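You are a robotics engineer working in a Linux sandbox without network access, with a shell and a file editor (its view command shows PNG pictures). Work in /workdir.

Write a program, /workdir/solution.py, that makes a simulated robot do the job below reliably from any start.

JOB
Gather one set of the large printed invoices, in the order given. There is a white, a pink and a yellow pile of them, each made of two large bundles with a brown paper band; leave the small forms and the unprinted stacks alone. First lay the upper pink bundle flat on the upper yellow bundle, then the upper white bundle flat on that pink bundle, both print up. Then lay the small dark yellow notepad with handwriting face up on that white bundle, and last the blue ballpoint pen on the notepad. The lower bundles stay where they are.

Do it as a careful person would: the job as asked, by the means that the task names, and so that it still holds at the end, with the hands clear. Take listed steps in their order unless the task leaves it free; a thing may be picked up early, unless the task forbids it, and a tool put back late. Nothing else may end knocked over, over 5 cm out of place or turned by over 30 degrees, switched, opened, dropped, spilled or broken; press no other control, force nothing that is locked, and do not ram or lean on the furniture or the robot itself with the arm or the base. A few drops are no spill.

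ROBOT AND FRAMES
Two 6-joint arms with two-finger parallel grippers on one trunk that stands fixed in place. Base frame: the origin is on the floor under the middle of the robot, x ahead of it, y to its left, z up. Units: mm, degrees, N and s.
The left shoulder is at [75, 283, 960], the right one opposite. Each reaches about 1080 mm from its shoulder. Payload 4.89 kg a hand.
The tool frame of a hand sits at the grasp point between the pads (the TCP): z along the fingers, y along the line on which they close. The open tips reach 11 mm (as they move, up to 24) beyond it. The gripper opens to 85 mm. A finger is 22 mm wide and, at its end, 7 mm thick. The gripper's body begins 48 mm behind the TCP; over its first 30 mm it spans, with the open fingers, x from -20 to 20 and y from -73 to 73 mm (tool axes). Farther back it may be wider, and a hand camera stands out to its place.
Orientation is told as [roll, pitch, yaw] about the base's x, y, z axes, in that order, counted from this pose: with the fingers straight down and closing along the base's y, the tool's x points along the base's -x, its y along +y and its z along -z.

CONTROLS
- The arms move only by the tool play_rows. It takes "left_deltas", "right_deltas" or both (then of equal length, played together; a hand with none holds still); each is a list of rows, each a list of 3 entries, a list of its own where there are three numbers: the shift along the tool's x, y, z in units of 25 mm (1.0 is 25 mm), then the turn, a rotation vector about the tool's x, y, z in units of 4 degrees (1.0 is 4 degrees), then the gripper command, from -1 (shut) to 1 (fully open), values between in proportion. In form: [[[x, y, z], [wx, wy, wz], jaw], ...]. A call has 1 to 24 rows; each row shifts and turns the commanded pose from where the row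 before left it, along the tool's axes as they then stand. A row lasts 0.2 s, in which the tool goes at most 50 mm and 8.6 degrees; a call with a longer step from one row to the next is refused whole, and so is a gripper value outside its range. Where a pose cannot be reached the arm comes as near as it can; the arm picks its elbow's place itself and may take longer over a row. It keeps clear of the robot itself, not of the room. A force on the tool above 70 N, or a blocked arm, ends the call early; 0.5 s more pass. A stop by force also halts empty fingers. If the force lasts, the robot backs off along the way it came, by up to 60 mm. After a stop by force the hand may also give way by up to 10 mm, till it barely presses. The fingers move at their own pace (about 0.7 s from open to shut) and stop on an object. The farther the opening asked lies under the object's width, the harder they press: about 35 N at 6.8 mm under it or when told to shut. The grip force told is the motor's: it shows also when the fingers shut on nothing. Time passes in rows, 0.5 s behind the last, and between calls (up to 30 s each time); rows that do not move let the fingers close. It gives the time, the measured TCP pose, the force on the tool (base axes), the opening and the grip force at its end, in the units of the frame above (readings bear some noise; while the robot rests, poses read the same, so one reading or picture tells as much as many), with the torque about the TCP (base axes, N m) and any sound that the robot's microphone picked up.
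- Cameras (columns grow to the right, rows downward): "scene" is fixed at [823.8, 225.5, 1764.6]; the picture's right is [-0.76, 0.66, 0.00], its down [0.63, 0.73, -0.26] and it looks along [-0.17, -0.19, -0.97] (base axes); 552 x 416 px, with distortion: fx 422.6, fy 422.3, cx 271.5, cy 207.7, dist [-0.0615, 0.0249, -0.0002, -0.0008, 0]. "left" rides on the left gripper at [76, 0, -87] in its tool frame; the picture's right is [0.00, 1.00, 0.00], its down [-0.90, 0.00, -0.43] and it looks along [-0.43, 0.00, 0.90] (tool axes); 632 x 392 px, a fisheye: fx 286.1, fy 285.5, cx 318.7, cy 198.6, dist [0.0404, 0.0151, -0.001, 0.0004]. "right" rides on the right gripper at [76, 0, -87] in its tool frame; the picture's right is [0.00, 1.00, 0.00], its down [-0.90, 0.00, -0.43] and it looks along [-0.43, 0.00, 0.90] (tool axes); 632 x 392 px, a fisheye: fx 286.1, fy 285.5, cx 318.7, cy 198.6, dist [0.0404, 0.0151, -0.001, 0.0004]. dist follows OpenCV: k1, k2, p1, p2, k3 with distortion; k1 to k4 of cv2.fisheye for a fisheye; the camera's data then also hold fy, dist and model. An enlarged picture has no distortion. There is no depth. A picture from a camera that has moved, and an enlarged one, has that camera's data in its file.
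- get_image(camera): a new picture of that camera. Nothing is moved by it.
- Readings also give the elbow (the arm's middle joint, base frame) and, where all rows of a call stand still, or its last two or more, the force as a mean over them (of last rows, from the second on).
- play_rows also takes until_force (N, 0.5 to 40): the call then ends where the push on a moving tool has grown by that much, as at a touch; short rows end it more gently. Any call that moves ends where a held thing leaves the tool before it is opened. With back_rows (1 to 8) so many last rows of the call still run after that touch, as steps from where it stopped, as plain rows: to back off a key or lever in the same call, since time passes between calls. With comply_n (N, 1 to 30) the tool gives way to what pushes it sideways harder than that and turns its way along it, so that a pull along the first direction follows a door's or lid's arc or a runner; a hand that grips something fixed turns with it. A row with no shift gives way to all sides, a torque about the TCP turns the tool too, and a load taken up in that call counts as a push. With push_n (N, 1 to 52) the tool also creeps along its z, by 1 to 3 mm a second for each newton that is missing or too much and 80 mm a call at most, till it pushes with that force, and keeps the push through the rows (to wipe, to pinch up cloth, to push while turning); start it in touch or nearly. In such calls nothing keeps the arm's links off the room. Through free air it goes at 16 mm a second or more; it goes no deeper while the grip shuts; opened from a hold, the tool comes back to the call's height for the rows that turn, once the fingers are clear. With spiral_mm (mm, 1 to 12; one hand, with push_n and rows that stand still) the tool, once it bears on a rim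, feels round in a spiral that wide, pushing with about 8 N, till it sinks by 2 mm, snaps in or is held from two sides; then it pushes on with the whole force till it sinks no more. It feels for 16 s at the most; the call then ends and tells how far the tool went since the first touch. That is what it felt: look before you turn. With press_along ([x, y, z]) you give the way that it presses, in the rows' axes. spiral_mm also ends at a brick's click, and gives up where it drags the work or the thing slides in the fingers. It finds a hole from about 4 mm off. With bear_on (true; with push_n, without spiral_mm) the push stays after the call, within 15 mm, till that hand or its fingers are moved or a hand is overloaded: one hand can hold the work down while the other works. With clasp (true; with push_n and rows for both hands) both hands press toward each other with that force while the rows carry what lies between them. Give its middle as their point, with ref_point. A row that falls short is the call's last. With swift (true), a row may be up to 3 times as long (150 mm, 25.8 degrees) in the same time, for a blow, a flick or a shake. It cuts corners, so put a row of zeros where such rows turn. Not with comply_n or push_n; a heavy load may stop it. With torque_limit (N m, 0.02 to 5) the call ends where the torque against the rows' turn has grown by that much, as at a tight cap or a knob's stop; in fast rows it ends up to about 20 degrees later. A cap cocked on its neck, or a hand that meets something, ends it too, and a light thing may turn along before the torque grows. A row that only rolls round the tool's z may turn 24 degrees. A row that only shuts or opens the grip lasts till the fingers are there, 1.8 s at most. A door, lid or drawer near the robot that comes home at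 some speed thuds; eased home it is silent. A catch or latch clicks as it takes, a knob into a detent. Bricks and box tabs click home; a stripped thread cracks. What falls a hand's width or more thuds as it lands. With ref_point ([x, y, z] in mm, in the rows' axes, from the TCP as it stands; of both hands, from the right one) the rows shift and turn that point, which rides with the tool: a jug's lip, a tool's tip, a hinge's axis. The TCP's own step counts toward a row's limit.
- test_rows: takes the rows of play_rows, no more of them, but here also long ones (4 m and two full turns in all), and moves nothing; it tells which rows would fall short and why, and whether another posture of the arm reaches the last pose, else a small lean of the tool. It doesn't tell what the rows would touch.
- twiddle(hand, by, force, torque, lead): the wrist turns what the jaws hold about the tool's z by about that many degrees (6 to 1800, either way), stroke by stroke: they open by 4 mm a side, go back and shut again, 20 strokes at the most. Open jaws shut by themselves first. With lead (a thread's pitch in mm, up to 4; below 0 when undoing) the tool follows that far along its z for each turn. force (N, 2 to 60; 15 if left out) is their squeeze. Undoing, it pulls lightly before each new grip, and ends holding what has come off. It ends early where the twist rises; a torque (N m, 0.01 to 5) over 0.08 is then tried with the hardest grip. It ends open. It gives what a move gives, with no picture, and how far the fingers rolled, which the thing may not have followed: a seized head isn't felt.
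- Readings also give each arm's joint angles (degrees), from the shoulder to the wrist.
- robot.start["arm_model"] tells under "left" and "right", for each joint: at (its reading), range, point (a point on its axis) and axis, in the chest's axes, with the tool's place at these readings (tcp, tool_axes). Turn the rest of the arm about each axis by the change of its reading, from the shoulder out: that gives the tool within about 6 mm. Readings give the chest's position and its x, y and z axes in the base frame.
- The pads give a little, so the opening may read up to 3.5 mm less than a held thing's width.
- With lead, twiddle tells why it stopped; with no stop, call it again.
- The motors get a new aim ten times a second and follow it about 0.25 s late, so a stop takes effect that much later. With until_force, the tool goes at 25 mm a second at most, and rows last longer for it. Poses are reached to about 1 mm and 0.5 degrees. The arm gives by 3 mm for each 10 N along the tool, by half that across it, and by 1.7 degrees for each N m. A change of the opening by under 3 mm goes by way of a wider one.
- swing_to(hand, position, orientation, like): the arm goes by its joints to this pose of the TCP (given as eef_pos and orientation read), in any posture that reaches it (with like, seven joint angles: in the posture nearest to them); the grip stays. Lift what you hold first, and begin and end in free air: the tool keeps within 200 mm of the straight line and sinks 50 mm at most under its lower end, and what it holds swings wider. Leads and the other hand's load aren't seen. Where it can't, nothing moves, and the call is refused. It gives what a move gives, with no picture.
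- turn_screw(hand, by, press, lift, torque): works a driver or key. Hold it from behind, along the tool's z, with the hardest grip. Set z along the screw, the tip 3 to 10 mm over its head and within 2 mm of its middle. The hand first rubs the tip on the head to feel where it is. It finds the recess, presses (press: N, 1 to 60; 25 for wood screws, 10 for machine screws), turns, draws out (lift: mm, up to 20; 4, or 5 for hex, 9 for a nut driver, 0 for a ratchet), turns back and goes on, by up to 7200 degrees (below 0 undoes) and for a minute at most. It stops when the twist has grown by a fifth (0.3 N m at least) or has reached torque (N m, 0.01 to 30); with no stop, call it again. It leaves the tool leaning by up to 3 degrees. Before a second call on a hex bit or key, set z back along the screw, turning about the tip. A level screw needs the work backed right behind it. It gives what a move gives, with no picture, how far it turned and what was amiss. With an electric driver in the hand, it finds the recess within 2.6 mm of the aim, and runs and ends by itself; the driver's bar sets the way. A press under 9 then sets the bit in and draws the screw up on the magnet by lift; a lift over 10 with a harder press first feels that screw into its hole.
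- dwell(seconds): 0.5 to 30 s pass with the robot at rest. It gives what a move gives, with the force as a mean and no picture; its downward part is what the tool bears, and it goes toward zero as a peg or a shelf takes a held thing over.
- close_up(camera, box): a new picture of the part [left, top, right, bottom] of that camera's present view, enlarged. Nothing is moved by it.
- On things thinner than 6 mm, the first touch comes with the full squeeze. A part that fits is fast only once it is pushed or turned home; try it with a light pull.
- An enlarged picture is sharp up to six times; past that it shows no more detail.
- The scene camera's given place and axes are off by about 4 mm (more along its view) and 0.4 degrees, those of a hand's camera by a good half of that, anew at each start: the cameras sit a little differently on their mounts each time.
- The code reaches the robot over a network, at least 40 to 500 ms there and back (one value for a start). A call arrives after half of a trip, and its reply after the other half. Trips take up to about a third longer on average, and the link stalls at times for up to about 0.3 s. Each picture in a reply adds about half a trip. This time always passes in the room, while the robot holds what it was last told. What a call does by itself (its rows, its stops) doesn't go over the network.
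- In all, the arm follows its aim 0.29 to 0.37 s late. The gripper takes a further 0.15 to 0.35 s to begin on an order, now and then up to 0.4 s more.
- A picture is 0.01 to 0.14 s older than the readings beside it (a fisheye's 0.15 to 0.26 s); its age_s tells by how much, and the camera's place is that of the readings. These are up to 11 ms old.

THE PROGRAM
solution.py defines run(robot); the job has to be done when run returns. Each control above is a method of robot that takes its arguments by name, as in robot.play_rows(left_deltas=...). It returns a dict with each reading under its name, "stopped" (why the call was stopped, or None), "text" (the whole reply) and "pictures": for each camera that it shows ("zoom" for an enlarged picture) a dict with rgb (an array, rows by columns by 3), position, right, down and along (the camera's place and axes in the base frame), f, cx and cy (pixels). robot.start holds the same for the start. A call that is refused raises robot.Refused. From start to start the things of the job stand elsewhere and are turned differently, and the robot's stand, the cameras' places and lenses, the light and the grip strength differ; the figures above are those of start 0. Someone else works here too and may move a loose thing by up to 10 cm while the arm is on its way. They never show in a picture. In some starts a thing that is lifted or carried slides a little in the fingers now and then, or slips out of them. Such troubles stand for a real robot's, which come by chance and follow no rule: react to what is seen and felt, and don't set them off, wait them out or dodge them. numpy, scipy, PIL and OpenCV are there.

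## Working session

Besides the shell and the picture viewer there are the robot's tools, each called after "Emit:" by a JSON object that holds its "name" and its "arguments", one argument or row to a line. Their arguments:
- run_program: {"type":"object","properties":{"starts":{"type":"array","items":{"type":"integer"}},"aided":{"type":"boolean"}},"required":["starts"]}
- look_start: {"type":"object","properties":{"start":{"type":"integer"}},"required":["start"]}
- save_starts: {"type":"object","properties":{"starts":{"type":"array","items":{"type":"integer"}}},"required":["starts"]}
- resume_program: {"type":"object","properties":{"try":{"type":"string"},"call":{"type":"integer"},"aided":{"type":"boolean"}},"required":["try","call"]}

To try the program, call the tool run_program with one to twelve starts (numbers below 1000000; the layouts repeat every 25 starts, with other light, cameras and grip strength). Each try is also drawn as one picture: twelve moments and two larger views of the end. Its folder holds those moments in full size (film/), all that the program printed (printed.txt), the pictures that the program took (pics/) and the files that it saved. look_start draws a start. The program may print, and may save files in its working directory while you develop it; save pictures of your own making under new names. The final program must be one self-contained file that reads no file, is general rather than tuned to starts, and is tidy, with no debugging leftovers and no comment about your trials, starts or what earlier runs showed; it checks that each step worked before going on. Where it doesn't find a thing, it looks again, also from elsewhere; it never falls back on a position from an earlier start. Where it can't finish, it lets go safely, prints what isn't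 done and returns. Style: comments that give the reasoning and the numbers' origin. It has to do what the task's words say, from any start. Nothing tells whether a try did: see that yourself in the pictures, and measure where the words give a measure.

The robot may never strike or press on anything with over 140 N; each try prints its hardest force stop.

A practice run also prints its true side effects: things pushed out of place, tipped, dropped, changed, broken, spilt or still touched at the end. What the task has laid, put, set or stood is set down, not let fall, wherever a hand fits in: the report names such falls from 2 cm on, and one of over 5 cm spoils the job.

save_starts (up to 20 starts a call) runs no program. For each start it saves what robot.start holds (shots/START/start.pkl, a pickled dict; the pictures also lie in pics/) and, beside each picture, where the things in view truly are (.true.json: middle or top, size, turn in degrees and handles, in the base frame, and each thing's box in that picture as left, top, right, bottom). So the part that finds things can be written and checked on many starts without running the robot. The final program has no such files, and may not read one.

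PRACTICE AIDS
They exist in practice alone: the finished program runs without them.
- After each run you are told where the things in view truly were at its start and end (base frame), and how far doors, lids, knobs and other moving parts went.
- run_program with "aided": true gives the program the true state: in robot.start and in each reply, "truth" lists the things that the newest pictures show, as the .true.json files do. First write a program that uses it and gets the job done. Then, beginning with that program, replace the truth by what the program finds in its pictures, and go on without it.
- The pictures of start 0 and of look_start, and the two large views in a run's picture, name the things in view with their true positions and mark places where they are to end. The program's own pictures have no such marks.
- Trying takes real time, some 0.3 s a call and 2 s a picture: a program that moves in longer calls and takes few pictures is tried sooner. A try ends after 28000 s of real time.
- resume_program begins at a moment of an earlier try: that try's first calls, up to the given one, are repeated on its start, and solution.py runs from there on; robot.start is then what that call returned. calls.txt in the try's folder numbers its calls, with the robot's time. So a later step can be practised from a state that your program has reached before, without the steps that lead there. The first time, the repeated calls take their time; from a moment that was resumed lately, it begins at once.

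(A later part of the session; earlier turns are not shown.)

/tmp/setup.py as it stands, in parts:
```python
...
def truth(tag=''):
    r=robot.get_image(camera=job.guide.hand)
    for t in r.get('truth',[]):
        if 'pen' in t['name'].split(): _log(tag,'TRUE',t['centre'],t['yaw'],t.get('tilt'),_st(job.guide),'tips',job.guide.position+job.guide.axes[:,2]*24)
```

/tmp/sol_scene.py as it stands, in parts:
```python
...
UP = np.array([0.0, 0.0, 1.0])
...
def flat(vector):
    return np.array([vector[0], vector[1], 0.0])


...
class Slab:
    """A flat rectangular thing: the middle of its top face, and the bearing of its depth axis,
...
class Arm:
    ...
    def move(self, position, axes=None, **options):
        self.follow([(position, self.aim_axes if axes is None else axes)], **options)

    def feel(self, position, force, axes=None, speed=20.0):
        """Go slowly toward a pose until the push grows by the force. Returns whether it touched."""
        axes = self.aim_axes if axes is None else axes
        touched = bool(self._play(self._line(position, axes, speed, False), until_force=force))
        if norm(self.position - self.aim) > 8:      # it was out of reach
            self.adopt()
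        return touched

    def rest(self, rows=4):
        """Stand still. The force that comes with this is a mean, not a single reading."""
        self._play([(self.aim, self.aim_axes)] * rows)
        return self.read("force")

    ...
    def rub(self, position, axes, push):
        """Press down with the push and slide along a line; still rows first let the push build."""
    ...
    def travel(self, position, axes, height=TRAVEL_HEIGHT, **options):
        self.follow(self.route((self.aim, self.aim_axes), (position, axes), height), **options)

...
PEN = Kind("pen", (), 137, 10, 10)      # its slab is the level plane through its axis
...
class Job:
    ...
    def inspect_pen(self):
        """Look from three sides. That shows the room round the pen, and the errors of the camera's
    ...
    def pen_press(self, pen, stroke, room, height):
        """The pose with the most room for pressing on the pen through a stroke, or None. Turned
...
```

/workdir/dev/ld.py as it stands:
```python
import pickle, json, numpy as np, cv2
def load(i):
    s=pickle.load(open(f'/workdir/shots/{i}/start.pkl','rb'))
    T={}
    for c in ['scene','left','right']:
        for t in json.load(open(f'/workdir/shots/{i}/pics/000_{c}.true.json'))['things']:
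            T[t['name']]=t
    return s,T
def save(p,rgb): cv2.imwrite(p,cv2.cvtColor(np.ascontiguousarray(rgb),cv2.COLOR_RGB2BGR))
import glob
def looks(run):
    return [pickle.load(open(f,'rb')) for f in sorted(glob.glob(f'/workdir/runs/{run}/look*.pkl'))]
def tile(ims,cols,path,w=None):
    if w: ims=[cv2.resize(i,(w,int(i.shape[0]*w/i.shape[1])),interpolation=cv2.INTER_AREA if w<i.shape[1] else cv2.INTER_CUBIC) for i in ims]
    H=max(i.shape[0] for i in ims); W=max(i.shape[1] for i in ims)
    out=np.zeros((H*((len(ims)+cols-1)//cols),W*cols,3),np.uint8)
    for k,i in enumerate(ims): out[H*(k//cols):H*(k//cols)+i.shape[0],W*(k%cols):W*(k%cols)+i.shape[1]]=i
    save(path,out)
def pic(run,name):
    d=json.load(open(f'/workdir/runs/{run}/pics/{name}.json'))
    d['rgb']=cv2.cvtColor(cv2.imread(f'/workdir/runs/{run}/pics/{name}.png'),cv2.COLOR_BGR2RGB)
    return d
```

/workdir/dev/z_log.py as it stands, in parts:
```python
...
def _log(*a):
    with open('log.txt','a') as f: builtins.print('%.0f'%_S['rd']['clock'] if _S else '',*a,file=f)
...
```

```bash
cd /workdir; cat dev/a_pic.py dev/a_see.py; cat dev/z_log.py; cat dev/mk.sh dev/mkres.py; cat /tmp/setup.py /tmp/body3.py; cat dev/penlab.py
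```

```text
# ---------------------------------------------------------------- pictures

class Picture:
    """A camera's picture, white-balanced, with the means to sample it at points in space."""

    def __init__(self, data, on_hand):
        self.data, self.on_hand = data, on_hand
        self.position = np.array(data["position"], float)
        self.frame = np.array([data["right"], data["down"], data["along"]], float)
        # The table and the white paper are the commonest bright colour near the line from warm to
        # cool light (blue = -0.7 red), so that colour is made white; clipped pixels count less.
        # What is brighter still is cut off at the level where the first channel clips, which
        # keeps overexposed paper white too.
        rgb = np.asarray(data["rgb"], np.float32) / 255
        pixels = rgb[::2, ::2].reshape(-1, 3)
        red, blue, light = tints(pixels)
        weights = np.exp(3 * light - ((blue + 0.7 * red - 0.02) / 0.06) ** 2) * np.where(pixels.max(1) > 0.98, 0.2, 1)
        counts, edges, _ = np.histogram2d(red, blue, 61, [[-0.305, 0.305]] * 2, weights=weights)
        peak = np.unravel_index(ndimage.gaussian_filter(counts, 2.0).argmax(), counts.shape)
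        gains = np.exp([-edges[peak[0]] - 0.005, 0.0, -edges[peak[1]] - 0.005]).astype(np.float32)
        self.rgb = np.minimum(rgb * gains, gains.min()) / np.float32(np.percentile(np.exp(light), 85))

    def project(self, points):
        """Columns and rows of points, and whether the camera has them in view."""
        x, y, z = np.moveaxis((points - self.position) @ self.frame.T, -1, 0)
        x, y = x / np.maximum(z, 1.0), y / np.maximum(z, 1.0)
        radius = np.hypot(x, y) + 1e-9
        k, model = self.data.get("dist"), self.data.get("model")
        u, v = x, y
        if model == "fisheye":
            angle = np.arctan(radius)
            scale = angle * np.polyval([k[3], k[2], k[1], k[0], 1], angle ** 2) / radius
            u, v = x * scale, y * scale
        elif k is not None:
            scale = np.polyval([k[4], k[1], k[0], 1], radius ** 2)
            u = x * scale + 2 * k[2] * x * y + k[3] * (radius ** 2 + 2 * x * x)
            v = y * scale + 2 * k[3] * x * y + k[2] * (radius ** 2 + 2 * y * y)
        column = self.data["f"] * u + self.data["cx"]
        row = self.data.get("fy", self.data["f"]) * v + self.data["cy"]
        rows, columns = self.rgb.shape[:2]
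        seen = (z > 1) & (radius < 1.6) & (column > 1) & (column < columns - 2) & (row > 1) & (row < rows - 2)
        if self.on_hand:
            # The open fingers fill the view from 7 degrees below its axis on, but for the gap
            # between them (from the camera's place on the hand and the fingers' size).
            seen &= (y < 0.12) | ((np.abs(x) < 0.29) & (y < 0.6))
        return column, row, seen

    def sample(self, points):
        """Colours at a two-dimensional array of points, and which of them are in view."""
        column, row, seen = self.project(points)
        return cv2.remap(self.rgb, column.astype(np.float32), row.astype(np.float32), cv2.INTER_LINEAR,
                         borderMode=cv2.BORDER_REPLICATE), seen

    def at_height(self, points, z):
        """Where the lines of sight through points meet the height z."""
        return self.position + (points - self.position) * (self.position[2] - z) / (self.position[2] - points[..., 2:])


def plane(centre, yaw, half_depth, half_width, step):
    """A level grid of points round a centre; its first index runs along the yaw."""
    along, across = (step * np.arange(-round(half / step), round(half / step) + 1) for half in (half_depth, half_width))
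    return centre + along[:, None, None] * heading(yaw) + across[None, :, None] * heading(yaw + 90)


def tints(rgb):
    """Red against green, blue against green and brightness, as logarithms: the first two do not
    change with shade or exposure."""
    logs = np.log(rgb + 0.02)
    return logs[..., 0] - logs[..., 1], logs[..., 2] - logs[..., 1], logs[..., 1]


# ---------------------------------------------------------------- finding flat things

@dataclass(frozen=True)
class Kind:
    """What a flat thing is like. The tint is a range of red and one of blue, as tints() gives them."""
    name: str
    tint: tuple
    depth: float
    width: float
    thickness: float = 0.0
    banded: bool = False
    least_edge: float = 0.35    # edge strength (see fit_edges) under which a fit is some other thing


# Letter-size paper is 216 x 279; band and ragged edges make a bundle 3 mm wider. The band is
# 30 mm wide and its middle lies 19 mm off the bundle's. Each range runs from the paper's full
# tint to the third of it that glare or overexposure may leave.
PINK = Kind("pink bundle", ((0.08, 0.24), (0.04, 0.15)), 279, 219, 11.5, True)
WHITE = Kind("white bundle", ((-0.04, 0.01), (-0.03, 0.08)), 279, 219, 11.5, True)
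YELLOW = Kind("yellow bundle", ((-0.03, 0.03), (-0.56, -0.16)), 279, 219, 11.5, True)
NOTEPAD = Kind("notepad", ((-0.01, 0.07), (-0.75, -0.25)), 108, 190, 6.0, least_edge=0.45)
BLANK_STACK = Kind("blank stack", ((-0.03, 0.03), (-0.46, -0.12)), 216, 279, least_edge=0.3)
BAND_TINT, BAND_WIDTH, BAND_OFFSET = ((0.02, 0.18), (-0.43, -0.2)), 30.0, 19.0


def likeness(colours, tint):
    """1 for bright paper of that tint, falling to 0 before the next kind of paper."""
    miss = sum(((values - np.clip(values, *limits)) / 0.06) ** 2 for values, limits in zip(colours, tint))
    return np.exp(-np.minimum(miss, 20)) * np.clip(3 * colours[2] + 3.0, 0, 1)


def box_mean(image, step, depth, width, along=0.0, across=0.0):
    """At each grid point, the mean over a box whose middle lies that far off it."""
    size = np.maximum(1, np.round([width / step, depth / step])).astype(int)
    shift = -np.array([across, along]) / step - 0.5 * (1 - size % 2)
    mean = cv2.blur(image.astype(np.float32), tuple(size))
    return np.maximum(cv2.warpAffine(mean, np.c_[np.eye(2), shift], image.shape[1::-1]), 0)


def match_bundle(colours, seen, kind, step):
    """How well a brown band with paper of the kind's tint on both sides fits at each point. A pale
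    band and yellow paper may have the same tint, but side by side they differ by 0.1 at least."""
    band, paper = likeness(colours, BAND_TINT) * seen, likeness(colours, kind.tint) * seen
    score, half = 1.0, kind.width / 2
    for across in (-half / 2, half / 2):
        score *= box_mean(band, step, BAND_WIDTH - 10, half, 0, across)
        strips = np.array([[box_mean(tint + 1, step, BAND_WIDTH - 10, half, way * BAND_WIDTH, across)
                            for tint in colours[:2]] for way in (0, -1, 1)])
        for way in (-1, 1):
            contrast = np.minimum(np.hypot(*(strips[way] - strips[0])) / 0.08, 1)
            score *= contrast * box_mean(paper, step, 70, half, way * 58, across)
    return score ** (1 / 3)


def match_plain(colours, seen, kind, step):
    """How well a yellow rectangle that is yellower than all round it fits at each point. The
    notepad may cover a part of it."""
    paper = np.maximum(likeness(colours, kind.tint), likeness(colours, NOTEPAD.tint)) * seen
    yellow = paper * np.clip(-colours[1], 0, 0.7)
    parts = []
    for way in (-1, 1):
        ends = [box_mean(yellow, step, 12, kind.width - 24, way * (kind.depth / 2 + off)) for off in (-14, 14)]
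        sides = [box_mean(yellow, step, kind.depth - 24, 12, 0, way * (kind.width / 2 + off)) for off in (-14, 14)]
        parts += [np.clip((inner - outer) / 0.2 + 0.2, 0.01, 1) for inner, outer in (ends, sides)]
    return np.prod(parts, axis=0) ** (1 / 3) * box_mean(paper, step, kind.depth, kind.width)


def candidates(picture, kind, centre, radius, step=4.0):
    """Rough poses of things of the kind within the radius of a point at about their height,
    each with how well it matches, the best first. A plain rectangle matches only at its right
    size, which in a near view depends on its height."""
    found = []
    rises = (0, -35, 35) if picture.on_hand and not kind.banded else (0,)
    for yaw, rise in product(range(-90, 90, 6), rises):
        points = plane(centre + UP * rise, yaw, radius + 160, radius + 160, step)
        rgb, seen = picture.sample(points)
        score = (match_bundle if kind.banded else match_plain)(tints(rgb), seen, kind, step)
        peaks = (score == cv2.dilate(score, np.ones((15, 15)))) & (score > 0.5)
        found += [(value, Slab(point, yaw, kind.depth, kind.width))
                  for value, point in zip(score[peaks], points[peaks]) if norm(point - centre) < radius]
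    kept = []
    for value, slab in sorted(found, key=lambda pair: -pair[0]):
        if all(norm(flat(picture.at_height(slab.top, other.top[2]) - other.top)) > 70
               or abs(wrap(slab.yaw - other.yaw, 180)) > 60 for _, other in kept):
            kept.append((value, slab))
    return kept[:4]


def edge_profiles(picture, kind, slab, step):
    """Along the slab's depth and then along its width: how much of an edge runs across it at each
    place, with the thing's own colour behind that edge, and with it before that edge. Each 12 mm
    of edge counts 1 at most, so a faint edge along a whole side outweighs a strong one along a
    part of it."""
    rgb, seen = picture.sample(plane(slab.top, slab.yaw, slab.depth / 2 + 48, slab.width / 2 + 48, step))
    colours = tints(rgb)
    own = np.maximum(likeness(colours, kind.tint), kind.banded * likeness(colours, BAND_TINT))
    # Print and shade change the brightness only, so it counts less than the tints.
    layers = np.dstack([3 * colours[0], 2 * colours[1], 0.7 * colours[2], (0.25 + 0.75 * own) * seen])
    profiles, inset, trim = [], round(5 / step), round(58 / step)
    for image in (layers, layers.transpose(1, 0, 2)):
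        smooth = cv2.blur(np.ascontiguousarray(image[:, trim:-trim], np.float32), (round(12 / step), 1))
        slope = ndimage.gaussian_filter1d(smooth[..., :3], 1.5 / step, axis=0, order=1) / step
        change = np.linalg.norm(slope, axis=-1)
        profiles.append([(change / (change + 0.06) * np.roll(smooth[..., 3], way * inset, axis=0)).mean(axis=1)
                         for way in (-1, 1)])
    return profiles


def fit_edges(picture, kind, guess, height, doubt, step=1.5):
    """Shift, turn and scale the outline onto the picture's edges. The scale gives the height, within
    the doubt of the expected one; to stray by 60 mm costs as much as a weak edge, lest the outline
    take an edge of what lies under the thing. Returns the edges' mean strength, and the slab."""
    guess = replace(guess, top=picture.at_height(guess.top, height))
    rises = np.arange(-doubt, doubt + 1.0)
    scales = (picture.position[2] - height) / (picture.position[2] - height - rises)
    shifts = np.arange(-36, 36.1, 0.5)

    def pair(profiles, size, middle=0.0):
        """Strength of two edges that far apart, by height and by shift."""
        places = [(shifts + scales[:, None] * (middle + way * size / 2)) / step for way in (-1, 1)]
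        grid = np.arange(len(profiles[0])) - (len(profiles[0]) - 1) / 2
        return sum(np.interp(place, grid, profile) for place, profile in zip(places, profiles))

    def fit_at(yaw):
        slab = replace(guess, yaw=yaw)
        ends, sides = edge_profiles(picture, kind, slab, step)
        along, across = pair(ends, kind.depth), pair(sides, kind.width)
        if kind.banded:
            along += np.maximum(pair(ends, BAND_WIDTH, BAND_OFFSET), pair(ends, BAND_WIDTH, -BAND_OFFSET))
        totals = (along.max(axis=1) + across.max(axis=1)) / (6 if kind.banded else 4) - 0.1 * (rises / 60) ** 2
        best = totals.argmax()
        top = slab.top + slab.axis * shifts[along[best].argmax()] + slab.side * shifts[across[best].argmax()]
        return totals[best], replace(slab, top=picture.at_height(top, height + rises[best]))

    best = (0.0, guess)
    for reach, stride in ((6 if kind.banded else 15, 1.5), (0.9, 0.3)):
        best = max((fit_at(best[1].yaw + off) for off in np.arange(-reach, reach + 0.1, stride)),
                   key=lambda pair: pair[0])
    return best[0], replace(best[1], yaw=wrap(best[1].yaw, 180))


def shows_handwriting(picture, slab):
    """Whether this is dark yellow paper with ink at one end only. The small yellow forms have the
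    notepad's size but print all over; the blank stack is paler and brighter. What is not yellowish
    at all, like a pen that lies on it, is left out."""
    rgb, _ = picture.sample(plane(slab.top, slab.yaw, slab.depth / 2 - 8, slab.width / 2 - 8, 1.0))
    _, blue, light = tints(rgb)
    ink = cv2.morphologyEx(ndimage.gaussian_filter(light, 1.2), cv2.MORPH_BLACKHAT, np.ones((13, 13)))
    ink *= ~ndimage.binary_dilation(ndimage.gaussian_filter(blue, 1.2) > -0.1, iterations=8)
    first, middle, last = (third.mean() for third in np.array_split(ink, 3, axis=1))
    is_dark = np.percentile(blue, 25) + np.median(light) < -0.42     # the quartile passes over glare
    return is_dark and max(first, last) > 2 * max(middle, min(first, last))


def likely_slabs(picture, kind, centre, radius, doubt=60):
    """All that may be of the kind within the radius of a point, the most convincing first, each
    with the strength of its edges."""
    fits = [(match, *fit_edges(picture, kind, rough, centre[2], doubt))
            for match, rough in candidates(picture, kind, centre, radius)]
    return [(strength, slab) for _, strength, slab in sorted(fits, key=lambda fit: -fit[0] * fit[1])]


def find_slabs(picture, kind, centre, radius, doubt=60):
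    """Those of them that surely are."""
    return [slab for strength, slab in likely_slabs(picture, kind, centre, radius, doubt)
            if strength > kind.least_edge and (kind is not NOTEPAD or shows_handwriting(picture, slab))]


def has_moved(before, after, slab, step=2.0):
    """Whether the slab's print, band and edges in one picture match a later picture clearly better
    at some shift of up to 110 mm than within the cameras' error of 8 mm."""
    def pattern(picture, margin):
        rgb, seen = picture.sample(plane(slab.top, slab.yaw, slab.depth / 2 + margin, slab.width / 2 + margin, step))
        layers = np.dstack(tints(rgb)) * np.float32([3, 2, 1])
        detail = cv2.GaussianBlur(layers, (0, 0), 2 / step) - cv2.GaussianBlur(layers, (0, 0), 5 / step)
        valid = np.dstack([ndimage.binary_erosion(seen, iterations=round(10 / step), border_value=1)] * 3)
        return np.tanh(detail / 0.03) * valid, valid.astype(np.float32)

    (old, old_valid), (new, new_valid) = pattern(before, 8), pattern(after, 118)
    products, old_power, new_power = (cv2.matchTemplate(*pair, cv2.TM_CCORR)
                                      for pair in ((new, old), (new_valid, old ** 2), (new ** 2, old_valid)))
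    match = products / np.sqrt(np.maximum(old_power * new_power, 0) + 1e4)      # small overlaps count less
    near = np.hypot(*(np.indices(match.shape) - 110 / step)) * step <= 8
    return match[~near].max() > match[near].max() + 0.04


# ======== dev logging (not part of the final program)
import builtins, time as _time
np.set_printoptions(precision=1,suppress=True,linewidth=250)
_S={}
def _log(*a):
    with open('log.txt','a') as f: builtins.print('%.0f'%_S['rd']['clock'] if _S else '',*a,file=f)
def print(*a):
    _log('PRINT',*a); builtins.print(*a)
def _f(v):
    if isinstance(v,Slab): return 'S(%s %.1f)'%(v.top,v.yaw)
    if isinstance(v,Kind): return v.name
    if isinstance(v,Arm): return v.hand
    if isinstance(v,(tuple,list)): return '('+', '.join(_f(x) for x in v)+')'
    if isinstance(v,np.ndarray): return str(v) if v.ndim==1 else 'z%s'%(v[:,2].round(2).tolist())
    if isinstance(v,(float,np.floating)): return '%.1f'%v
    if isinstance(v,(Picture,Room,Approach)): return ''
    return str(v)
def _wrap(cls,name,extra=None):
    fn=getattr(cls,name)
    def w(self,*a,**k):
        try: r=fn(self,*a,**k)
        except Trouble as e: _log(name,_f(a),'!!',e); raise
        _log(name,_f(a),'->',_f(r),extra(self) if extra else ''); return r
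    setattr(cls,name,w)
_st=lambda A:'%s p%s F%s M%s w%.1f'%(A.hand,A.position,A.read('force'),A.read('moment').round(2).tolist(),A.read('grip_width'))
for _n in ('spot','slide','support_of','slide_out','plan_carry','carry','slide_home','inspect_pen','plan_pen','plan_nudge','withdraw'): _wrap(Job,_n)
_wrap(Job,'check_hold',lambda J:' | '.join(_st(A) for A in J.arms if A.opening==0))
for _n in ('feel','set_jaws','rub'): _wrap(Arm,_n,_st)
_init=Job.__init__
def _i(self,robot): _init(self,robot); _S['rd']=self.arms[0].readings
Job.__init__=_i
_fe=fit_edges
def fit_edges(*a):
    r=_fe(*a); _log('    fit',a[1].name,'%.2f'%r[0],_f(r[1])); return r
_pl=Arm._play
def _p(self,poses,**o):
    r=_pl(self,poses,**o)
    if r and 'until_force' not in o: _log('STOPPED',r,_st(self),self.readings['text'][:300])
    return r
Arm._play=_p
_pp=Job.plan_pen
def _ppg(self,pen,room,*n):
    r=_pp(self,pen,room,*n); _log('crowding %.2f gap %.0f'%(room.crowding(*r[0]),room.gaps(*r[0]).min())); return r
Job.plan_pen=_ppg
_hm=has_moved
def has_moved(*a):
    r=_hm(*a); _log('has_moved',r); return r
_pt=pen_tipping
def pen_tipping(*a):
    r=_pt(*a); _log('tipping',r); return r
#!/bin/bash
# mk.sh [final]
cd /workdir/dev; cat a_base.py a_pic.py a_see.py a_pen.py a_job.py > ../solution.py; [ "$1" = final ] || cat z_log.py >> ../solution.py
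python -m py_compile ../solution.py && rm -rf ../__pycache__
# generic resume harness:  mkres.py START FILE  (FILE holds the body of run(); job, S(), sh are there)
import sys,numpy as np,subprocess,textwrap
from ld import *
i=int(sys.argv[1]); s,T=load(i%25)
sh=np.array(T['yellow notepad']['centre'][:2])-[925,51]
subprocess.run(['/workdir/dev/mk.sh'])
am={h:{k:np.array(v).tolist() for k,v in m.items()} for h,m in s['arm_model'].items()}
open('/workdir/solution.py','a').write(f'''
def run(robot):
    robot.start.update(robot.dwell(seconds=0.5)); robot.start['arm_model']={{h:{{k:np.array(v) for k,v in m.items()}} for h,m in {am}.items()}}
    robot.start['chest position']=np.array([0,0,960.])
    job=Job(robot); sh=np.array({sh.tolist()}+[0])
    S=lambda p,y,k:Slab(np.array(p,float),y,k.depth,k.width)
'''+textwrap.indent(open(sys.argv[2]).read(),'    '))
job.guide,job.carrier=job.arms if HAND_=='left' else job.arms[::-1]
job.left_behind=[S(np.array([697,14,772])+sh,1,PINK),S(np.array([700,240,772.5])+sh,0,PINK)]
job.places[NOTEPAD]=S(np.array([690,-262,811.6])+sh,-5,NOTEPAD)
job.supports=job.left_behind+[S(np.array([688,-261,783])+sh,-5,PINK),S(np.array([688,-261,806])+sh,-5,PINK),S(np.array([1000,1,839])+sh,1.5,BLANK_STACK),job.places[NOTEPAD]]
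def truth(tag=''):
    r=robot.get_image(camera=job.guide.hand)
    for t in r.get('truth',[]):
        if 'pen' in t['name'].split(): _log(tag,'TRUE',t['centre'],t['yaw'],t.get('tilt'),_st(job.guide),'tips',job.guide.position+job.guide.axes[:,2]*24)
HAND_='left'
job.guide,job.carrier=job.arms if HAND_=='left' else job.arms[::-1]
job.left_behind=[S(np.array([697,14,772])+sh,1,PINK),S(np.array([700,240,772.5])+sh,0,PINK)]
job.places[NOTEPAD]=S(np.array([690,-262,811.6])+sh,-5,NOTEPAD)
job.supports=job.left_behind+[S(np.array([688,-261,783])+sh,-5,PINK),S(np.array([688,-261,806])+sh,-5,PINK),S(np.array([1000,1,839])+sh,1.5,BLANK_STACK),job.places[NOTEPAD]]
def truth(tag=''):
    r=robot.get_image(camera=job.guide.hand)
    for t in r.get('truth',[]):
        if 'pen' in t['name'].split(): _log(tag,'TRUE',t['centre'],t['yaw'],t.get('tilt'),_st(job.guide),'tips',job.guide.position+job.guide.axes[:,2]*24)
job.places[PEN]=Slab(np.array([1044.,132,766.]),0,137,10)
arm=job.guide
pen,room=job.inspect_pen(); truth()
stroke,position,axes=job.plan_nudge(pen,room,888.); _log(axes.round(2).tolist())
arm.travel(flat(position) + UP * 888, axes, 888, opening=4.0, exact=True); truth('above')
arm.feel(position - UP * 10, 2.5, speed=25); truth('felt')
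arm.aim = flat(position) + UP * arm.position[2]
for k in range(4):
    arm.rub(arm.aim + stroke/4, axes, 4.0); truth('rub')
arm.move(flat(arm.aim) + UP * 888, speed=60); truth('up')
# offline pen planning from a run's pictures
from bench import *
class R:
    def __init__(s,st): s.start=st
def setup(run,names):
    s,T=load(int(run.split('start')[1])%25); job=Job(R(s))
    sh=np.array(list(np.array(T['yellow notepad']['centre'][:2])-[925,51])+[0])
    S=lambda p,y,k:Slab(np.array(p)+sh,y,k.depth,k.width)
    pad=S([690,-260,811.6],-4.5,NOTEPAD)
    job.left_behind=[S([697,14,772],1,PINK),S([700,240,772],0,PINK)]
    job.supports=[S([688,-261,783],-5,PINK),*job.left_behind,S([688,-261,806],-5,PINK),S([1000,1,839],1.5,BLANK_STACK),pad]
    job.places[NOTEPAD]=pad
    if 'right' in names[0]: job.guide,job.carrier=job.carrier,job.guide
    pics=[Picture(pic(run,n),True) for n in names]
    P=pics[0]; c=P.at_height(P.position+P.frame[2]*100-P.frame[1]*27,766.)
    pen=job.spot(P,PEN,c,100)
    seen=[pen]+[x for x in (job.spot(p,PEN,pen.top,30) for p in pics[1:]) if x]
    pen=replace(pen,top=np.mean([x.top for x in seen],axis=0),yaw=pen.yaw+np.mean([wrap(x.yaw-pen.yaw,180) for x in seen]))
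    return job,pen,Room(pics,pen,job.supports),pad
def draw(room,pen,txt,extra=()):
    h=(room.distance<0).sum(axis=2)*3; im=cv2.applyColorMap(np.uint8(np.clip(h*3,0,255))[::-1,::-1],cv2.COLORMAP_VIRIDIS)[...,::-1].copy()
    im=cv2.resize(im,None,fx=3,fy=3,interpolation=0); n=im.shape[0]
    px=lambda p:(int(n-1.5-(p[1]-room.origin[1])),int(n-1.5-(p[0]-room.origin[0])))
    for q,col in [(pen,(255,255,255))]+[(e,(255,0,0)) for e in extra]: cv2.line(im,px(q.front),px(2*q.top-q.front),col,3)
    cv2.putText(im,txt,(5,15),0,0.5,(255,0,0),1); return im
```

```bash
cd /workdir; cat dev/bench.py; ls runs | tail -50
```

```text
# perception benchmark: logged looks with synthetic light + saved starts with real light.  bench.py [looks|shots|hard] 
import sys,os,re,time; sys.path.insert(0,'/tmp')
os.environ['OMP_NUM_THREADS']='1'; os.environ['OPENBLAS_NUM_THREADS']='1'
from ld import *
import sol; from sol import *
from multiprocessing import Pool
cv2.setNumThreads(1)
K={k.name:k for k in (PINK,WHITE,YELLOW,NOTEPAD,PEN,BLANK_STACK)}
num=lambda s:[float(x) for x in re.findall(r'-?\d+\.?\d*',s)]
def look_cases():
    out=[]
    for run in sorted(os.listdir('../runs')):
        if run[:3] not in('013','014','017','029'): continue
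        shots=[float(l.split()[1]) for l in open(f'../runs/{run}/calls.txt') if 'get_image' in l]
        names=sorted(f[:-4] for f in os.listdir(f'../runs/{run}/pics') if f.endswith('.png') and not f.startswith('000'))
        seen=set()
        for l in open(f'../runs/{run}/log.txt'):
            m=re.match(r'(\d+) spot \(, ([a-z ]+), (\[.*\]), 190\) -> S(.*)',l)
            if m:
                n=[n for n,t in zip(names,shots) if t>int(m[1])-0.5][0]
                if n not in seen and 'scene' not in n: seen.add(n); out.append((run,n,m[2],num(m[3]),num(m[4])))
            m=re.match(r'(\d+) support_of \(notepad, S(.*)\) -> \(S(.*)',l)
            if m and num(m[3])[2]>825:
                n=[n for n,t in zip(names,shots) if t>int(m[1])-0.5][0]; c=num(m[2])[:3]; c[2]-=6
                out.append((run,n,'blank stack',c,num(m[3])[:4]))
    return out
def relight(rgb,k,red,green=0):
    a=rgb.astype(np.float32); g=a[...,1]; lv=np.percentile(g,93)
    if k: a=np.minimum(a*k/lv,1)*235
    a=a*np.exp(np.array([red+green,0,-0.7*red+green])-max(0,red,-0.7*red)*0.3)
    return np.clip(a,0,255).astype(np.uint8)
def find(P,kind,c,r):
    c=np.array(c,float)
    if kind is PEN: return [p for p in [find_pen(P,c,r)] if p]
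    return find_slabs(P,kind,c,r,*([0] if kind is BLANK_STACK else []))
def judge(P,kind,res,want,tol):
    if not res: return 'miss',0
    w=np.array(want[:3])
    if kind is BLANK_STACK: res=[s for s in res if s.covers(w+[-77,50,0])] or res
    e=norm(P.at_height(res[0].top,w[2])-w); a=abs(wrap(res[0].yaw-want[3],360 if kind is PEN else 180))
    return ('ok' if e<tol and a<4 and abs(res[0].top[2]-w[2])<tol*2 else 'BAD'),(round(e,1),round(float(a),1),round(res[0].top[2]-w[2]))
def do_look(a):
    (run,n,k,c,want),light=a; d=pic(run,n); d['rgb']=relight(d['rgb'],*light); P=Picture(d,True)
    if k=='pen': c=[c[0],c[1],want[2]]
    return (k,light,run,n)+judge(P,K[k],find(P,K[k],c,190),want,5)
TN={'pink bundle':'banded pink invoice bundle 01257','white bundle':'banded white invoice bundle 01257','yellow bundle':'banded yellow invoice bundle 01257','notepad':'yellow notepad','pen':'blue ballpoint pen'}
def do_shot(a):
    i,cam,k=a; s,T=load(i); P=Picture(s['pictures'][cam],cam!='scene'); t=T.get(TN[k])
    if not t: return None
    w=np.array(t['centre'])+[0,0,0 if k=='pen' else t['size'][2]/2]; yaw=t['yaw']+(180 if k=='pen' else 90)
    if cam=='scene': res=find(P,K[k],[780,0,766 if k=='pen' else 800],600)
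    else:
        if P.sample(plane(w,yaw,K[k].depth/2,K[k].width/2,5))[1].mean()<0.7: return None
        res=find(P,K[k],w,190)
    return (k,cam,i,'')+judge(P,K[k],res,list(w)+[yaw],25 if cam=='scene' else 12)
def report(R):
    from collections import Counter
    R=[r for r in R if r]
    for key in sorted({r[:2] for r in R},key=str):
        c=Counter(r[4] for r in R if r[:2]==key); print(key,dict(c),' '.join(f'{str(r[2]).replace("_start","/")}:{r[3]}'+(str(r[5]).replace(' ','') if r[4]=='BAD' else '') for r in R if r[:2]==key and r[4]!='ok')[:int(os.environ.get('W',150))])
if __name__=='__main__':
    kinds=os.environ.get('KINDS','pink bundle,white bundle,yellow bundle,notepad,pen,blank stack').split(',')
    N=int(os.environ.get('N',12)); t0=time.time()
    with Pool(2) as p:
        if sys.argv[1]=='looks':
            C=look_cases(); rng=np.random.default_rng(int(os.environ.get('SEED',0))); jobs=[]
            for light in eval(os.environ.get('L','[(0,0),(0,0.22),(0,-0.2),(1.15,0),(1.25,0)]')):
                for k in kinds:
                    cs=[c for c in C if c[2]==k]; jobs+=[(cs[j],light) for j in rng.permutation(len(cs))[:N]]
            report(p.map(do_look,jobs,4))
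        else:
            ids=eval(os.environ['IDS']) if 'IDS' in os.environ else sorted(map(int,os.listdir('../shots')))
            report(p.map(do_shot,[(i,cam,k) for i in ids for cam in sys.argv[2].split(',') for k in kinds if k in TN],4))
    print('%.0f s'%(time.time()-t0))
017_start57
017_start58
017_start59
018_start59
019_start10
019_start12
019_start5
019_start6
020_start6
021_start6
022_start6
023_start2
023_start5
023_start6
023_start7
024_start7
025_start75
025_start76
025_start77
025_start78
025_start79
025_start80
025_start81
025_start82
025_start83
025_start84
026_start81
027_start81
028_start103
028_start104
028_start108
028_start111
028_start112
028_start113
029_start81
029_start85
029_start86
029_start87
030_start81
031_start150
031_start151
031_start152
031_start153
031_start154
031_start155
031_start156
031_start157
031_start158
031_start159
037_start157
```

```bash
cd /workdir; grep -v '    fit' runs/031_start157/log.txt | grep -v ' spot ' | cut -c1-200 | awk '/inspect_pen/{f=1} f' | head -70; ls runs/031_start157/pics | grep png | tail -40 | tr '\n' ' '
```

```text
395_left.png 405_left.png 407_left.png 410_left.png 418_left.png 420_left.png 423_left.png 432_left.png 434_left.png 437_left.png 445_left.png 448_left.png 451_left.png 461_left.png 466_right.png 468_right.png 471_right.png 474_right.png 484_right.png 486_right.png 490_left.png 492_left.png 496_left.png 504_left.png 506_left.png 509_left.png 518_left.png 520_left.png 523_left.png 531_left.png 533_left.png 536_left.png 545_left.png 547_left.png 550_left.png 560_left.png 564_right.png 566_right.png 568_right.png 572_right.png grep: runs/031_start157/log.txt: No such file or directory
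```

```bash
cd /workdir; grep -v '    fit' runs/031_start152/log.txt | grep -v ' spot ' | cut -c1-200 | awk '/inspect_pen/{f=1} f' | head -120
```

```text
grep: runs/031_start152/log.txt: No such file or directory
```

```bash
cd /workdir; ls runs/031_start157 runs/031_start157/film; cat runs/031_start157/printed.txt | head -30; cat runs/031_start152/printed.txt | head -30; sed -n 140,200p runs/031_start157/calls.txt | cut -c1-150
```

```text
runs/031_start157:
calls.txt
film
film.png
pics
printed.txt
solution.py

runs/031_start157/film:
00_0s.png
01_40s.png
02_92s.png
03_144s.png
04_205s.png
05_310s.png
06_427s.png
07_672s.png
08_789s.png
09_931s.png
10_1152s.png
11_1304s.png
the fingers do not get down to the pen
the hand cannot reach both the pen and the notepad
the fingers do not get down to the pen
the fingers do not get down to the pen
the fingers do not get down to the pen
the fingers do not get down to the pen
the fingers do not get down to the pen
the fingers do not get down to the pen
Stopped: no success in 8 attempts. Not done: pen on notepad
the left hand did not get to [824. 142. 888.] (stopped in row 12 (left hand): the held thing left the tool; the commanded pose is now the measured one)
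the fingers do not get down to the pen
the pen has tipped in the fingers
the fingers do not get down to the pen
the pen has tipped in the fingers
the left hand did not get to [808. 127. 888.] (stopped in row 8 (left hand): the held thing left the tool; the commanded pose is now the measured one)
the left hand did not get to [806. 128. 888.] (stopped in row 8 (left hand): the held thing left the tool; the commanded pose is now the measured one)
the pen has tipped in the fingers
Stopped: no success in 8 attempts. Not done: pen on notepad
140 314.2 s get_image
141 322.0 s play_rows
142 322.2 s get_image
143 324.3 s play_rows
144 328.7 s swing_to
145 333.9 s play_rows
146 338.5 s play_rows
147 338.6 s get_image
148 342.8 s play_rows
149 343.0 s get_image
150 348.8 s play_rows
151 349.7 s play_rows
152 349.9 s get_image
153 351.2 s test_rows
154 359.8 s play_rows
155 361.4 s play_rows
156 362.6 s play_rows
157 367.4 s play_rows
158 370.6 s play_rows
159 374.9 s play_rows
160 375.1 s get_image
161 377.7 s play_rows
162 377.8 s get_image
163 381.9 s play_rows
164 382.0 s get_image
165 387.9 s play_rows
166 389.0 s play_rows
167 389.2 s get_image
168 390.4 s test_rows
169 398.0 s play_rows
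170 399.7 s play_rows
171 400.9 s play_rows
172 405.8 s play_rows
173 409.2 s play_rows
174 412.4 s play_rows
175 416.8 s play_rows
176 416.9 s get_image
177 421.3 s play_rows
178 421.4 s get_image
179 427.4 s play_rows
180 428.6 s play_rows
181 428.7 s get_image
182 430.2 s test_rows
183 437.3 s play_rows
184 439.1 s play_rows
185 440.3 s play_rows
186 445.2 s play_rows
187 448.6 s play_rows
188 451.8 s play_rows
189 456.2 s play_rows
190 456.3 s get_image
191 460.6 s play_rows
192 460.8 s get_image
193 466.6 s play_rows
194 467.8 s play_rows
195 468.0 s get_image
196 469.6 s test_rows
197 476.6 s play_rows
198 478.4 s play_rows
199 479.6 s play_rows
200 484.5 s play_rows
```

View /workdir/runs/031_start157/pics/410_left.png

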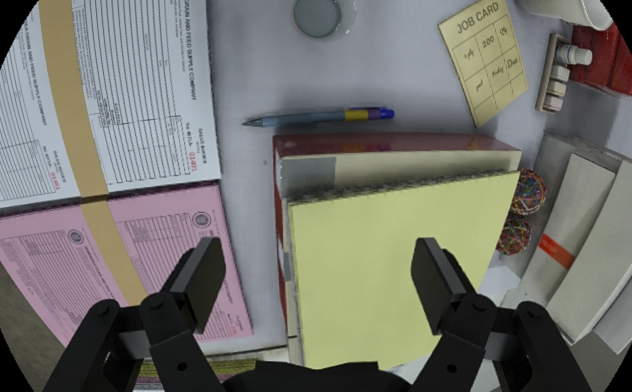

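View /workdir/runs/031_start157/pics/000_scene.png

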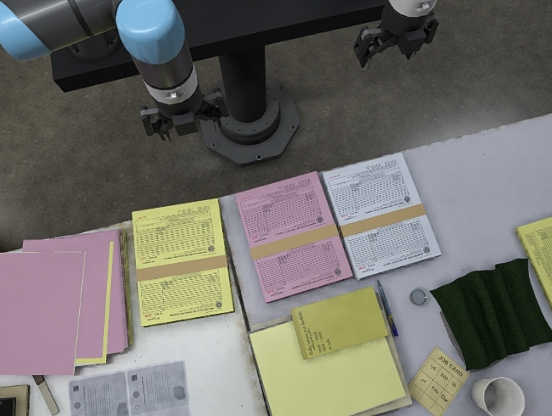

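```bash
cd /workdir; cat /tmp/scene.txt; cat runs/037_start157/log.txt | grep -v '    fit' | cut -c1-220; sed -n 200,330p runs/031_start157/calls.txt | awk '{printf "%s:%s ", $1, $4}'
```

```text
('notepad', 'scene') {'ok': 124, 'miss': 16} 7: 20: 31: 34: 35: 1005: 1006: 1026: 1029: 1032: 1042: 1043: 1054: 1067: 1080: 1083:
('pen', 'scene') {'ok': 104, 'miss': 34, 'BAD': 2} 11: 12: 13: 14:(16.7,180.0,0) 15: 16: 20: 31: 35: 36: 1002: 1006: 1013: 1014: 1016: 1017: 1018: 1038: 1042: 1043: 1045: 1046: 1047: 1062: 1063: 1067: 1068: 1069: 1071: 1074: 1081: 1090: 1095: 1096: 1097:(14.7,179.0,0) 1098:
('pink bundle', 'scene') {'ok': 139, 'miss': 1} 31:
('white bundle', 'scene') {'ok': 140} 
('yellow bundle', 'scene') {'ok': 131, 'miss': 8, 'BAD': 1} 18: 27: 29:(28.8,0.6,18) 31: 1012: 1052: 1070: 1072: 1088:
645 s
378 spot (, pen, [1044.  132.  766.], 190) -> S([1042.2  132.7  765.8] 0.0) 
382 spot (, pen, [1042.2  132.7  765.8], 30) -> S([1044.   130.2  765.8] 0.0) 
390 spot (, pen, [1042.2  132.7  765.8], 30) -> S([1044.7  133.4  765.8] 0.0) 
390 inspect_pen () -> (S([1043.6  132.1  765.8] 0.0), ) 
390  TRUE [1043.0, 133.0, 766.0] -180.0 0 left p[978.1 110.2 912.9] F[ 1.  -0.1  0.1] M[-0.02, 0.02, 0.01] w85.3 tips [988.  108.6 891.1]
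390 plan_nudge (S([1043.6  132.1  765.8] 0.0), , 888.0) -> ([ 0. 20.  0.], [1030.1  132.3  799.1], z[0.49, -0.17, -0.85]) 
390 [[-0.09, -0.87, 0.49], [-0.98, 0.0, -0.17], [0.15, -0.5, -0.85]]
402 above TRUE [1043.0, 133.0, 766.0] -180.0 0 left p[1029.6  132.9  888.4] F[-0.6 -0.3 -0.3] M[0.02, -0.04, -0.02] w4.8 tips [1041.4  128.6  868. ]
407 feel ([1030.1  132.3  789.1], 2.5) -> True left p[1028.3  131.   794.9] F[-0.9 -0.2  1.7] M[0.02, 0.02, 0.0] w4.4
407 felt TRUE [1043.0, 133.0, 766.0] -180.0 0 left p[1028.3  131.   794.9] F[-0.9 -0.2  1.7] M[0.02, 0.02, 0.0] w4.4 tips [1040.1  126.7  774.5]
410 rub ([1030.1  137.3  794.9], z[0.49, -0.17, -0.85], 4.0) -> None left p[1028.4  136.9  794.7] F[-1.   0.6  3.3] M[0.02, -0.02, -0.02] w4.4
410 rub TRUE [1043.0, 136.0, 766.0] -180.0 35 left p[1028.4  136.9  794.7] F[-1.   0.6  3.3] M[0.02, -0.02, -0.02] w4.4 tips [1040.2  132.8  774.2]
412 rub ([1030.1  142.3  794.7], z[0.49, -0.17, -0.85], 4.0) -> None left p[1028.1  142.   794.2] F[-2.  -0.5  4.4] M[-0.03, 0.02, -0.03] w4.4
412 rub TRUE [1043.0, 139.0, 766.0] -180.0 64 left p[1028.1  142.   794.2] F[-2.  -0.5  4.4] M[-0.03, 0.02, -0.03] w4.4 tips [1039.9  137.8  773.7]
415 rub ([1030.1  147.3  794.2], z[0.49, -0.17, -0.85], 4.0) -> None left p[1028.2  146.9  793.6] F[-0.7  1.   3.6] M[-0.03, -0.03, -0.03] w4.4
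415 rub TRUE [1043.0, 141.0, 765.0] -180.0 95 left p[1028.2  146.9  793.6] F[-0.7  1.   3.6] M[-0.03, -0.03, -0.03] w4.4 tips [1040.   142.8  773.1]
417 rub ([1030.1  152.3  793.6], z[0.49, -0.17, -0.85], 4.0) -> None left p[1027.9  151.6  793.8] F[-0.8  0.1  4.4] M[0.01, 0.02, -0.02] w4.4
417 rub TRUE [1043.0, 144.0, 764.0] -180.0 121 left p[1027.9  151.6  793.8] F[-0.8  0.1  4.4] M[0.01, 0.02, -0.02] w4.4 tips [1039.7  147.5  773.3]
420 up TRUE [1043.0, 144.0, 764.0] -180.0 123 left p[1028.8  151.2  883.8] F[-0.1  0.9  0.4] M[0.0, -0.01, -0.01] w4.8 tips [1040.5  147.1  863.3]
200:play_rows 201:play_rows 202:play_rows 203:play_rows 204:get_image 205:play_rows 206:get_image 207:play_rows 208:play_rows 209:get_image 210:test_rows 211:play_rows 212:play_rows 213:play_rows 214:play_rows 215:play_rows 216:play_rows 217:play_rows 218:play_rows 219:get_image 220:play_rows 221:play_rows 222:play_rows 223:get_image 224:play_rows 225:get_image 226:play_rows 227:play_rows 228:play_rows 229:get_image 230:play_rows 231:play_rows 232:play_rows 233:play_rows 234:play_rows 235:get_image 236:play_rows 237:play_rows 238:play_rows 239:play_rows 240:get_image 241:play_rows 242:get_image 243:play_rows 244:play_rows 245:get_image 246:test_rows 247:play_rows 248:play_rows 249:play_rows 250:play_rows 251:play_rows 252:play_rows 253:play_rows 254:get_image 255:play_rows 256:get_image 257:play_rows 258:play_rows 259:get_image 260:test_rows 261:play_rows 262:play_rows 263:play_rows 264:play_rows 265:play_rows 266:play_rows 267:play_rows 268:get_image 269:play_rows 270:get_image 271:play_rows 272:play_rows 273:get_image 274:test_rows 275:play_rows 276:play_rows 277:play_rows 278:play_rows 279:play_rows 280:play_rows 281:play_rows 282:get_image 283:play_rows 284:get_image 285:play_rows 286:play_rows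 287:get_image 288:test_rows 289:play_rows 290:play_rows 291:play_rows 292:play_rows 293:play_rows 294:play_rows 295:play_rows 296:get_image 297:play_rows 298:get_image 299:play_rows 300:get_image 301:play_rows 302:play_rows 303:get_image 304:test_rows 305:play_rows 306:play_rows 307:play_rows 308:play_rows 309:play_rows 310:play_rows 311:play_rows 312:play_rows 313:get_image 314:play_rows 315:play_rows 316:play_rows 317:get_image 318:play_rows 319:get_image 320:play_rows 321:get_image 322:play_rows 323:play_rows 324:get_image 325:test_rows 326:play_rows 327:play_rows 328:play_rows 329:play_rows 330:play_rows 
```

```bash
cd /workdir/dev
(echo "HAND_='left'"; cat /tmp/setup.py; cat <<'EOF'
job.places[PEN]=Slab(np.array([1044.,132,766.]),0,137,10)
arm=job.guide
pen,room=job.inspect_pen(); truth()
def true_pen():
    r=robot.get_image(camera=job.guide.hand)
    t=[t for t in r['truth'] if 'pen' in t['name'].split()][0]
    return replace(pen,top=np.array([*t['centre'][:2],765.8]),yaw=t['yaw']+180)
def nudge(stroke,push=4.0):
    p=true_pen(); stroke=np.array(stroke,float)
    press=job.pen_press(p,stroke,room,888.)
    if not press: _log('no press',stroke); return
    position,axes=press
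    _log('NUDGE',stroke,push,position,axes[:,2].round(2).tolist())
    arm.travel(flat(position) + UP * 830, axes, 888 if arm.aim[2]>880 else 830, opening=4.0, exact=True)
    arm.feel(position - UP * 10, 2.5, speed=25); truth('felt')
    arm.aim = flat(position) + UP * arm.position[2]
    arm.rub(arm.aim + stroke, axes, push); truth('rub')
    arm.move(flat(arm.aim) + UP * 830, speed=60); truth('up')
    arm.rest(10); truth('later')
nudge([0,20,0]); nudge([0,20,0]); nudge([0,20,0]); nudge([-40,0,0]); nudge([-40,0,0],8.0)
EOF
) > /tmp/body4.py; python mkres.py 157 /tmp/body4.py
```

```text
(no output)
```

Emit:
{"name": "resume_program", "arguments": {
  "try": "031_start157",
  "call": 160,
  "aided": true
}}

```text
start 157: the program ran to its end; ended at 457 s after 55 calls; force stops 0; side effects: none; picture: runs/038_start157/film.png
truly, at the start (base frame, mm): banded pink invoice bundle 01257 middle [746.0, -37.0, 777.0], turned -89.0 degrees; banded yellow invoice bundle 01257 middle [738.0, -313.0, 777.0], turned -96.0 degrees; banded white invoice bundle 01257 middle [752.0, 191.0, 778.0], turned -90.0 degrees; yellow notepad middle [975.0, 1.0, 842.0], turned -90.0 degrees; blue ballpoint pen middle [975.0, 134.0, 766.0], turned -180.0 degrees; banded yellow invoice bundle 01401 middle [739.0, -312.0, 766.0], turned -96.0 degrees; banded pink invoice bundle 01401 middle [747.0, -36.0, 766.0], turned -89.0 degrees; banded white invoice bundle 01401 middle [750.0, 190.0, 766.0], turned -90.0 degrees
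truly, at the end (base frame, mm): banded pink invoice bundle 01257 middle [740.0, -313.0, 788.0], turned -95.0 degrees; banded yellow invoice bundle 01257 middle [739.0, -313.0, 777.0], turned -95.0 degrees; banded white invoice bundle 01257 middle [740.0, -313.0, 800.0], turned -95.0 degrees; yellow notepad middle [744.0, -315.0, 809.0], turned -95.0 degrees; blue ballpoint pen middle [1024.0, 151.0, 764.0], turned -177.0 degrees; small clear cup middle [972.0, 212.0, 778.0], turned -90.0 degrees; taped paper box middle [1056.0, 9.0, 789.0], turned -92.0 degrees; job card pad middle [1166.0, 192.0, 761.0], turned -56.0 degrees; grey rag middle [1082.0, 331.0, 762.0], its own corners [[1000.0, 388.0, 761.0], [1019.0, 253.0, 761.0], [1169.0, 275.0, 762.0], [1141.0, 411.0, 761.0]], 92% lying open; blank yellow paper stack middle [1052.0, -50.0, 836.0], turned -88.0 degrees; white paper stack middle [1049.0, -54.0, 825.0], turned -89.0 degrees; green rag middle [1056.0, 380.0, 776.0], its own corners [[957.0, 519.0, 763.0], [965.0, 246.0, 761.0], [1163.0, 266.0, 761.0], [1156.0, 509.0, 761.0]], 56% lying open; banded white invoice bundle 01401 middle [750.0, 190.0, 766.0], turned -90.0 degrees; white plastic cup middle [1218.0, 286.0, 806.0], turned -90.0 degrees; rubber band ball middle [1252.0, 37.0, 789.0], turned -90.0 degrees; grey card box lid middle [1048.0, -144.0, 809.0], turned -91.0 degrees
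```

```bash
cd /workdir; cat runs/038_start157/log.txt | grep -v '    fit' | grep -v ' spot '| cut -c1-220
```

```text
390 inspect_pen () -> (S([1043.4  132.   765.8] 0.0), ) 
390  TRUE [1043.0, 133.0, 766.0] -180.0 0 left p[977.8 110.1 913.4] F[-0.9 -0.8 -0.4] M[0.04, -0.01, 0.0] w85.3 tips [987.8 108.5 891.6]
390 NUDGE [ 0. 20.  0.] 4.0 [1029.5  133.2  799.2] [0.49, -0.17, -0.85]
404 feel ([1029.5  133.2  789.2], 2.5) -> True left p[1027.9  132.9  794.6] F[-0.5  0.7 -0.2] M[0.02, 0.0, -0.02] w4.2
404 felt TRUE [1043.0, 133.0, 766.0] -180.0 0 left p[1027.9  132.9  794.6] F[-0.5  0.7 -0.2] M[0.02, 0.0, -0.02] w4.2 tips [1039.7  128.7  774.2]
406 rub ([1029.5  153.2  794.6], z[0.49, -0.17, -0.85], 4.0) -> None left p[1026.9  152.4  793.1] F[-0.4 -0.3  3.2] M[-0.04, -0.01, -0.01] w4.2
406 rub TRUE [1043.0, 143.0, 765.0] -180.0 116 left p[1026.9  152.4  793.1] F[-0.4 -0.3  3.2] M[-0.04, -0.01, -0.01] w4.2 tips [1038.6  148.2  772.6]
409 up TRUE [1043.0, 144.0, 764.0] -180.0 123 left p[1027.1  152.4  827.9] F[-0.7  0.2 -0.9] M[-0.01, -0.01, -0.04] w4.3 tips [1038.8  148.3  807.4]
412 later TRUE [1043.0, 144.0, 764.0] -180.0 123 left p[1027.1  152.4  827.9] F[0.  0.6 0.8] M[-0.02, -0.02, 0.0] w4.3 tips [1038.8  148.3  807.4]
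412 NUDGE [ 0. 20.  0.] 4.0 [1026.9  144.2  798.9] [0.56, -0.17, -0.81]
418 feel ([1026.9  144.2  788.9], 2.5) -> True left p[1027.4  144.4  794.6] F[0.3 0.7 1.8] M[-0.01, -0.02, -0.01] w4.4
418 felt TRUE [1043.0, 144.0, 764.0] -180.0 123 left p[1027.4  144.4  794.6] F[0.3 0.7 1.8] M[-0.01, -0.02, -0.01] w4.4 tips [1040.9  140.1  775.2]
421 rub ([1026.9  164.2  794.6], z[0.56, -0.17, -0.81], 4.0) -> None left p[1026.8  165.   792.8] F[0.6 0.7 3.7] M[-0.01, -0.03, 0.06] w4.4
421 rub TRUE [1043.0, 154.0, 764.0] -178.0 126 left p[1026.8  165.   792.8] F[0.6 0.7 3.7] M[-0.01, -0.03, 0.06] w4.4 tips [1040.4  160.9  773.5]
423 up TRUE [1043.0, 154.0, 764.0] -178.0 123 left p[1026.5  164.7  829.4] F[-0.8 -0.5 -0.2] M[0.04, 0.03, -0.02] w4.7 tips [1040.1  160.6  810.1]
426 later TRUE [1043.0, 154.0, 764.0] -178.0 123 left p[1026.5  164.7  829.3] F[ 0.   0.2 -0.1] M[0.0, -0.03, 0.01] w4.7 tips [1040.1  160.6  810. ]
426 no press [ 0. 20.  0.]
426 NUDGE [-40.   0.   0.] 4.0 [1029.4  157.5  799.2] [0.5, -0.16, -0.85]
432 feel ([1029.4  157.5  789.2], 2.5) -> True left p[1030.3  158.1  794.3] F[-0.2  0.6  0.3] M[-0.02, -0.02, -0.01] w4.3
432 felt TRUE [1043.0, 154.0, 764.0] -178.0 123 left p[1030.3  158.1  794.3] F[-0.2  0.6  0.3] M[-0.02, -0.02, -0.01] w4.3 tips [1042.3  154.4  773.9]
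436 rub ([989.4 157.5 794.3], z[0.5, -0.16, -0.85], 4.0) -> None left p[990.1 158.3 790.3] F[-1.3 -0.2  2.4] M[-0.03, -0.06, 0.06] w5.1
436 rub TRUE [1036.0, 152.0, 765.0] -178.0 126 left p[990.1 158.3 790.3] F[-1.3 -0.2  2.4] M[-0.03, -0.06, 0.06] w5.1 tips [1002.   154.6  769.8]
438 up TRUE [1036.0, 153.0, 764.0] -178.0 123 left p[989.8 158.2 827.8] F[-0.1  0.4 -0.1] M[0.0, -0.02, 0.0] w4.7 tips [1001.7  154.5  807.3]
441 later TRUE [1036.0, 153.0, 764.0] -178.0 123 left p[989.8 158.2 827.7] F[ 0.4 -0.1  0.1] M[-0.01, -0.01, -0.02] w4.7 tips [1001.7  154.5  807.2]
441 NUDGE [-40.   0.   0.] 8.0 [1022.4  156.5  799.2] [0.5, -0.16, -0.85]
447 feel ([1022.4  156.5  789.2], 2.5) -> True left p[1022.4  155.9  794.7] F[-0.1  0.8  1. ] M[0.0, -0.02, -0.02] w4.3
447 felt TRUE [1036.0, 152.0, 764.0] -178.0 124 left p[1022.4  155.9  794.7] F[-0.1  0.8  1. ] M[0.0, -0.02, -0.02] w4.3 tips [1034.3  152.2  774.2]
451 rub ([982.4 156.5 794.7], z[0.5, -0.16, -0.85], 8.0) -> None left p[983.8 156.4 789.6] F[3.6 0.7 6.5] M[-0.07, -0.1, 0.02] w6.2
451 rub TRUE [1024.0, 151.0, 764.0] -177.0 125 left p[983.8 156.4 789.6] F[3.6 0.7 6.5] M[-0.07, -0.1, 0.02] w6.2 tips [996.  152.5 769.3]
453 up TRUE [1024.0, 151.0, 764.0] -177.0 123 left p[983.1 155.9 825.4] F[0.5 0.1 0.1] M[-0.05, 0.0, -0.04] w5.0 tips [995.1 151.9 805. ]
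456 later TRUE [1024.0, 151.0, 764.0] -177.0 123 left p[983.1 155.9 825.3] F[-0.2  0.1  0. ] M[-0.02, 0.03, 0.01] w5.0 tips [995.1 152.  804.9]
```

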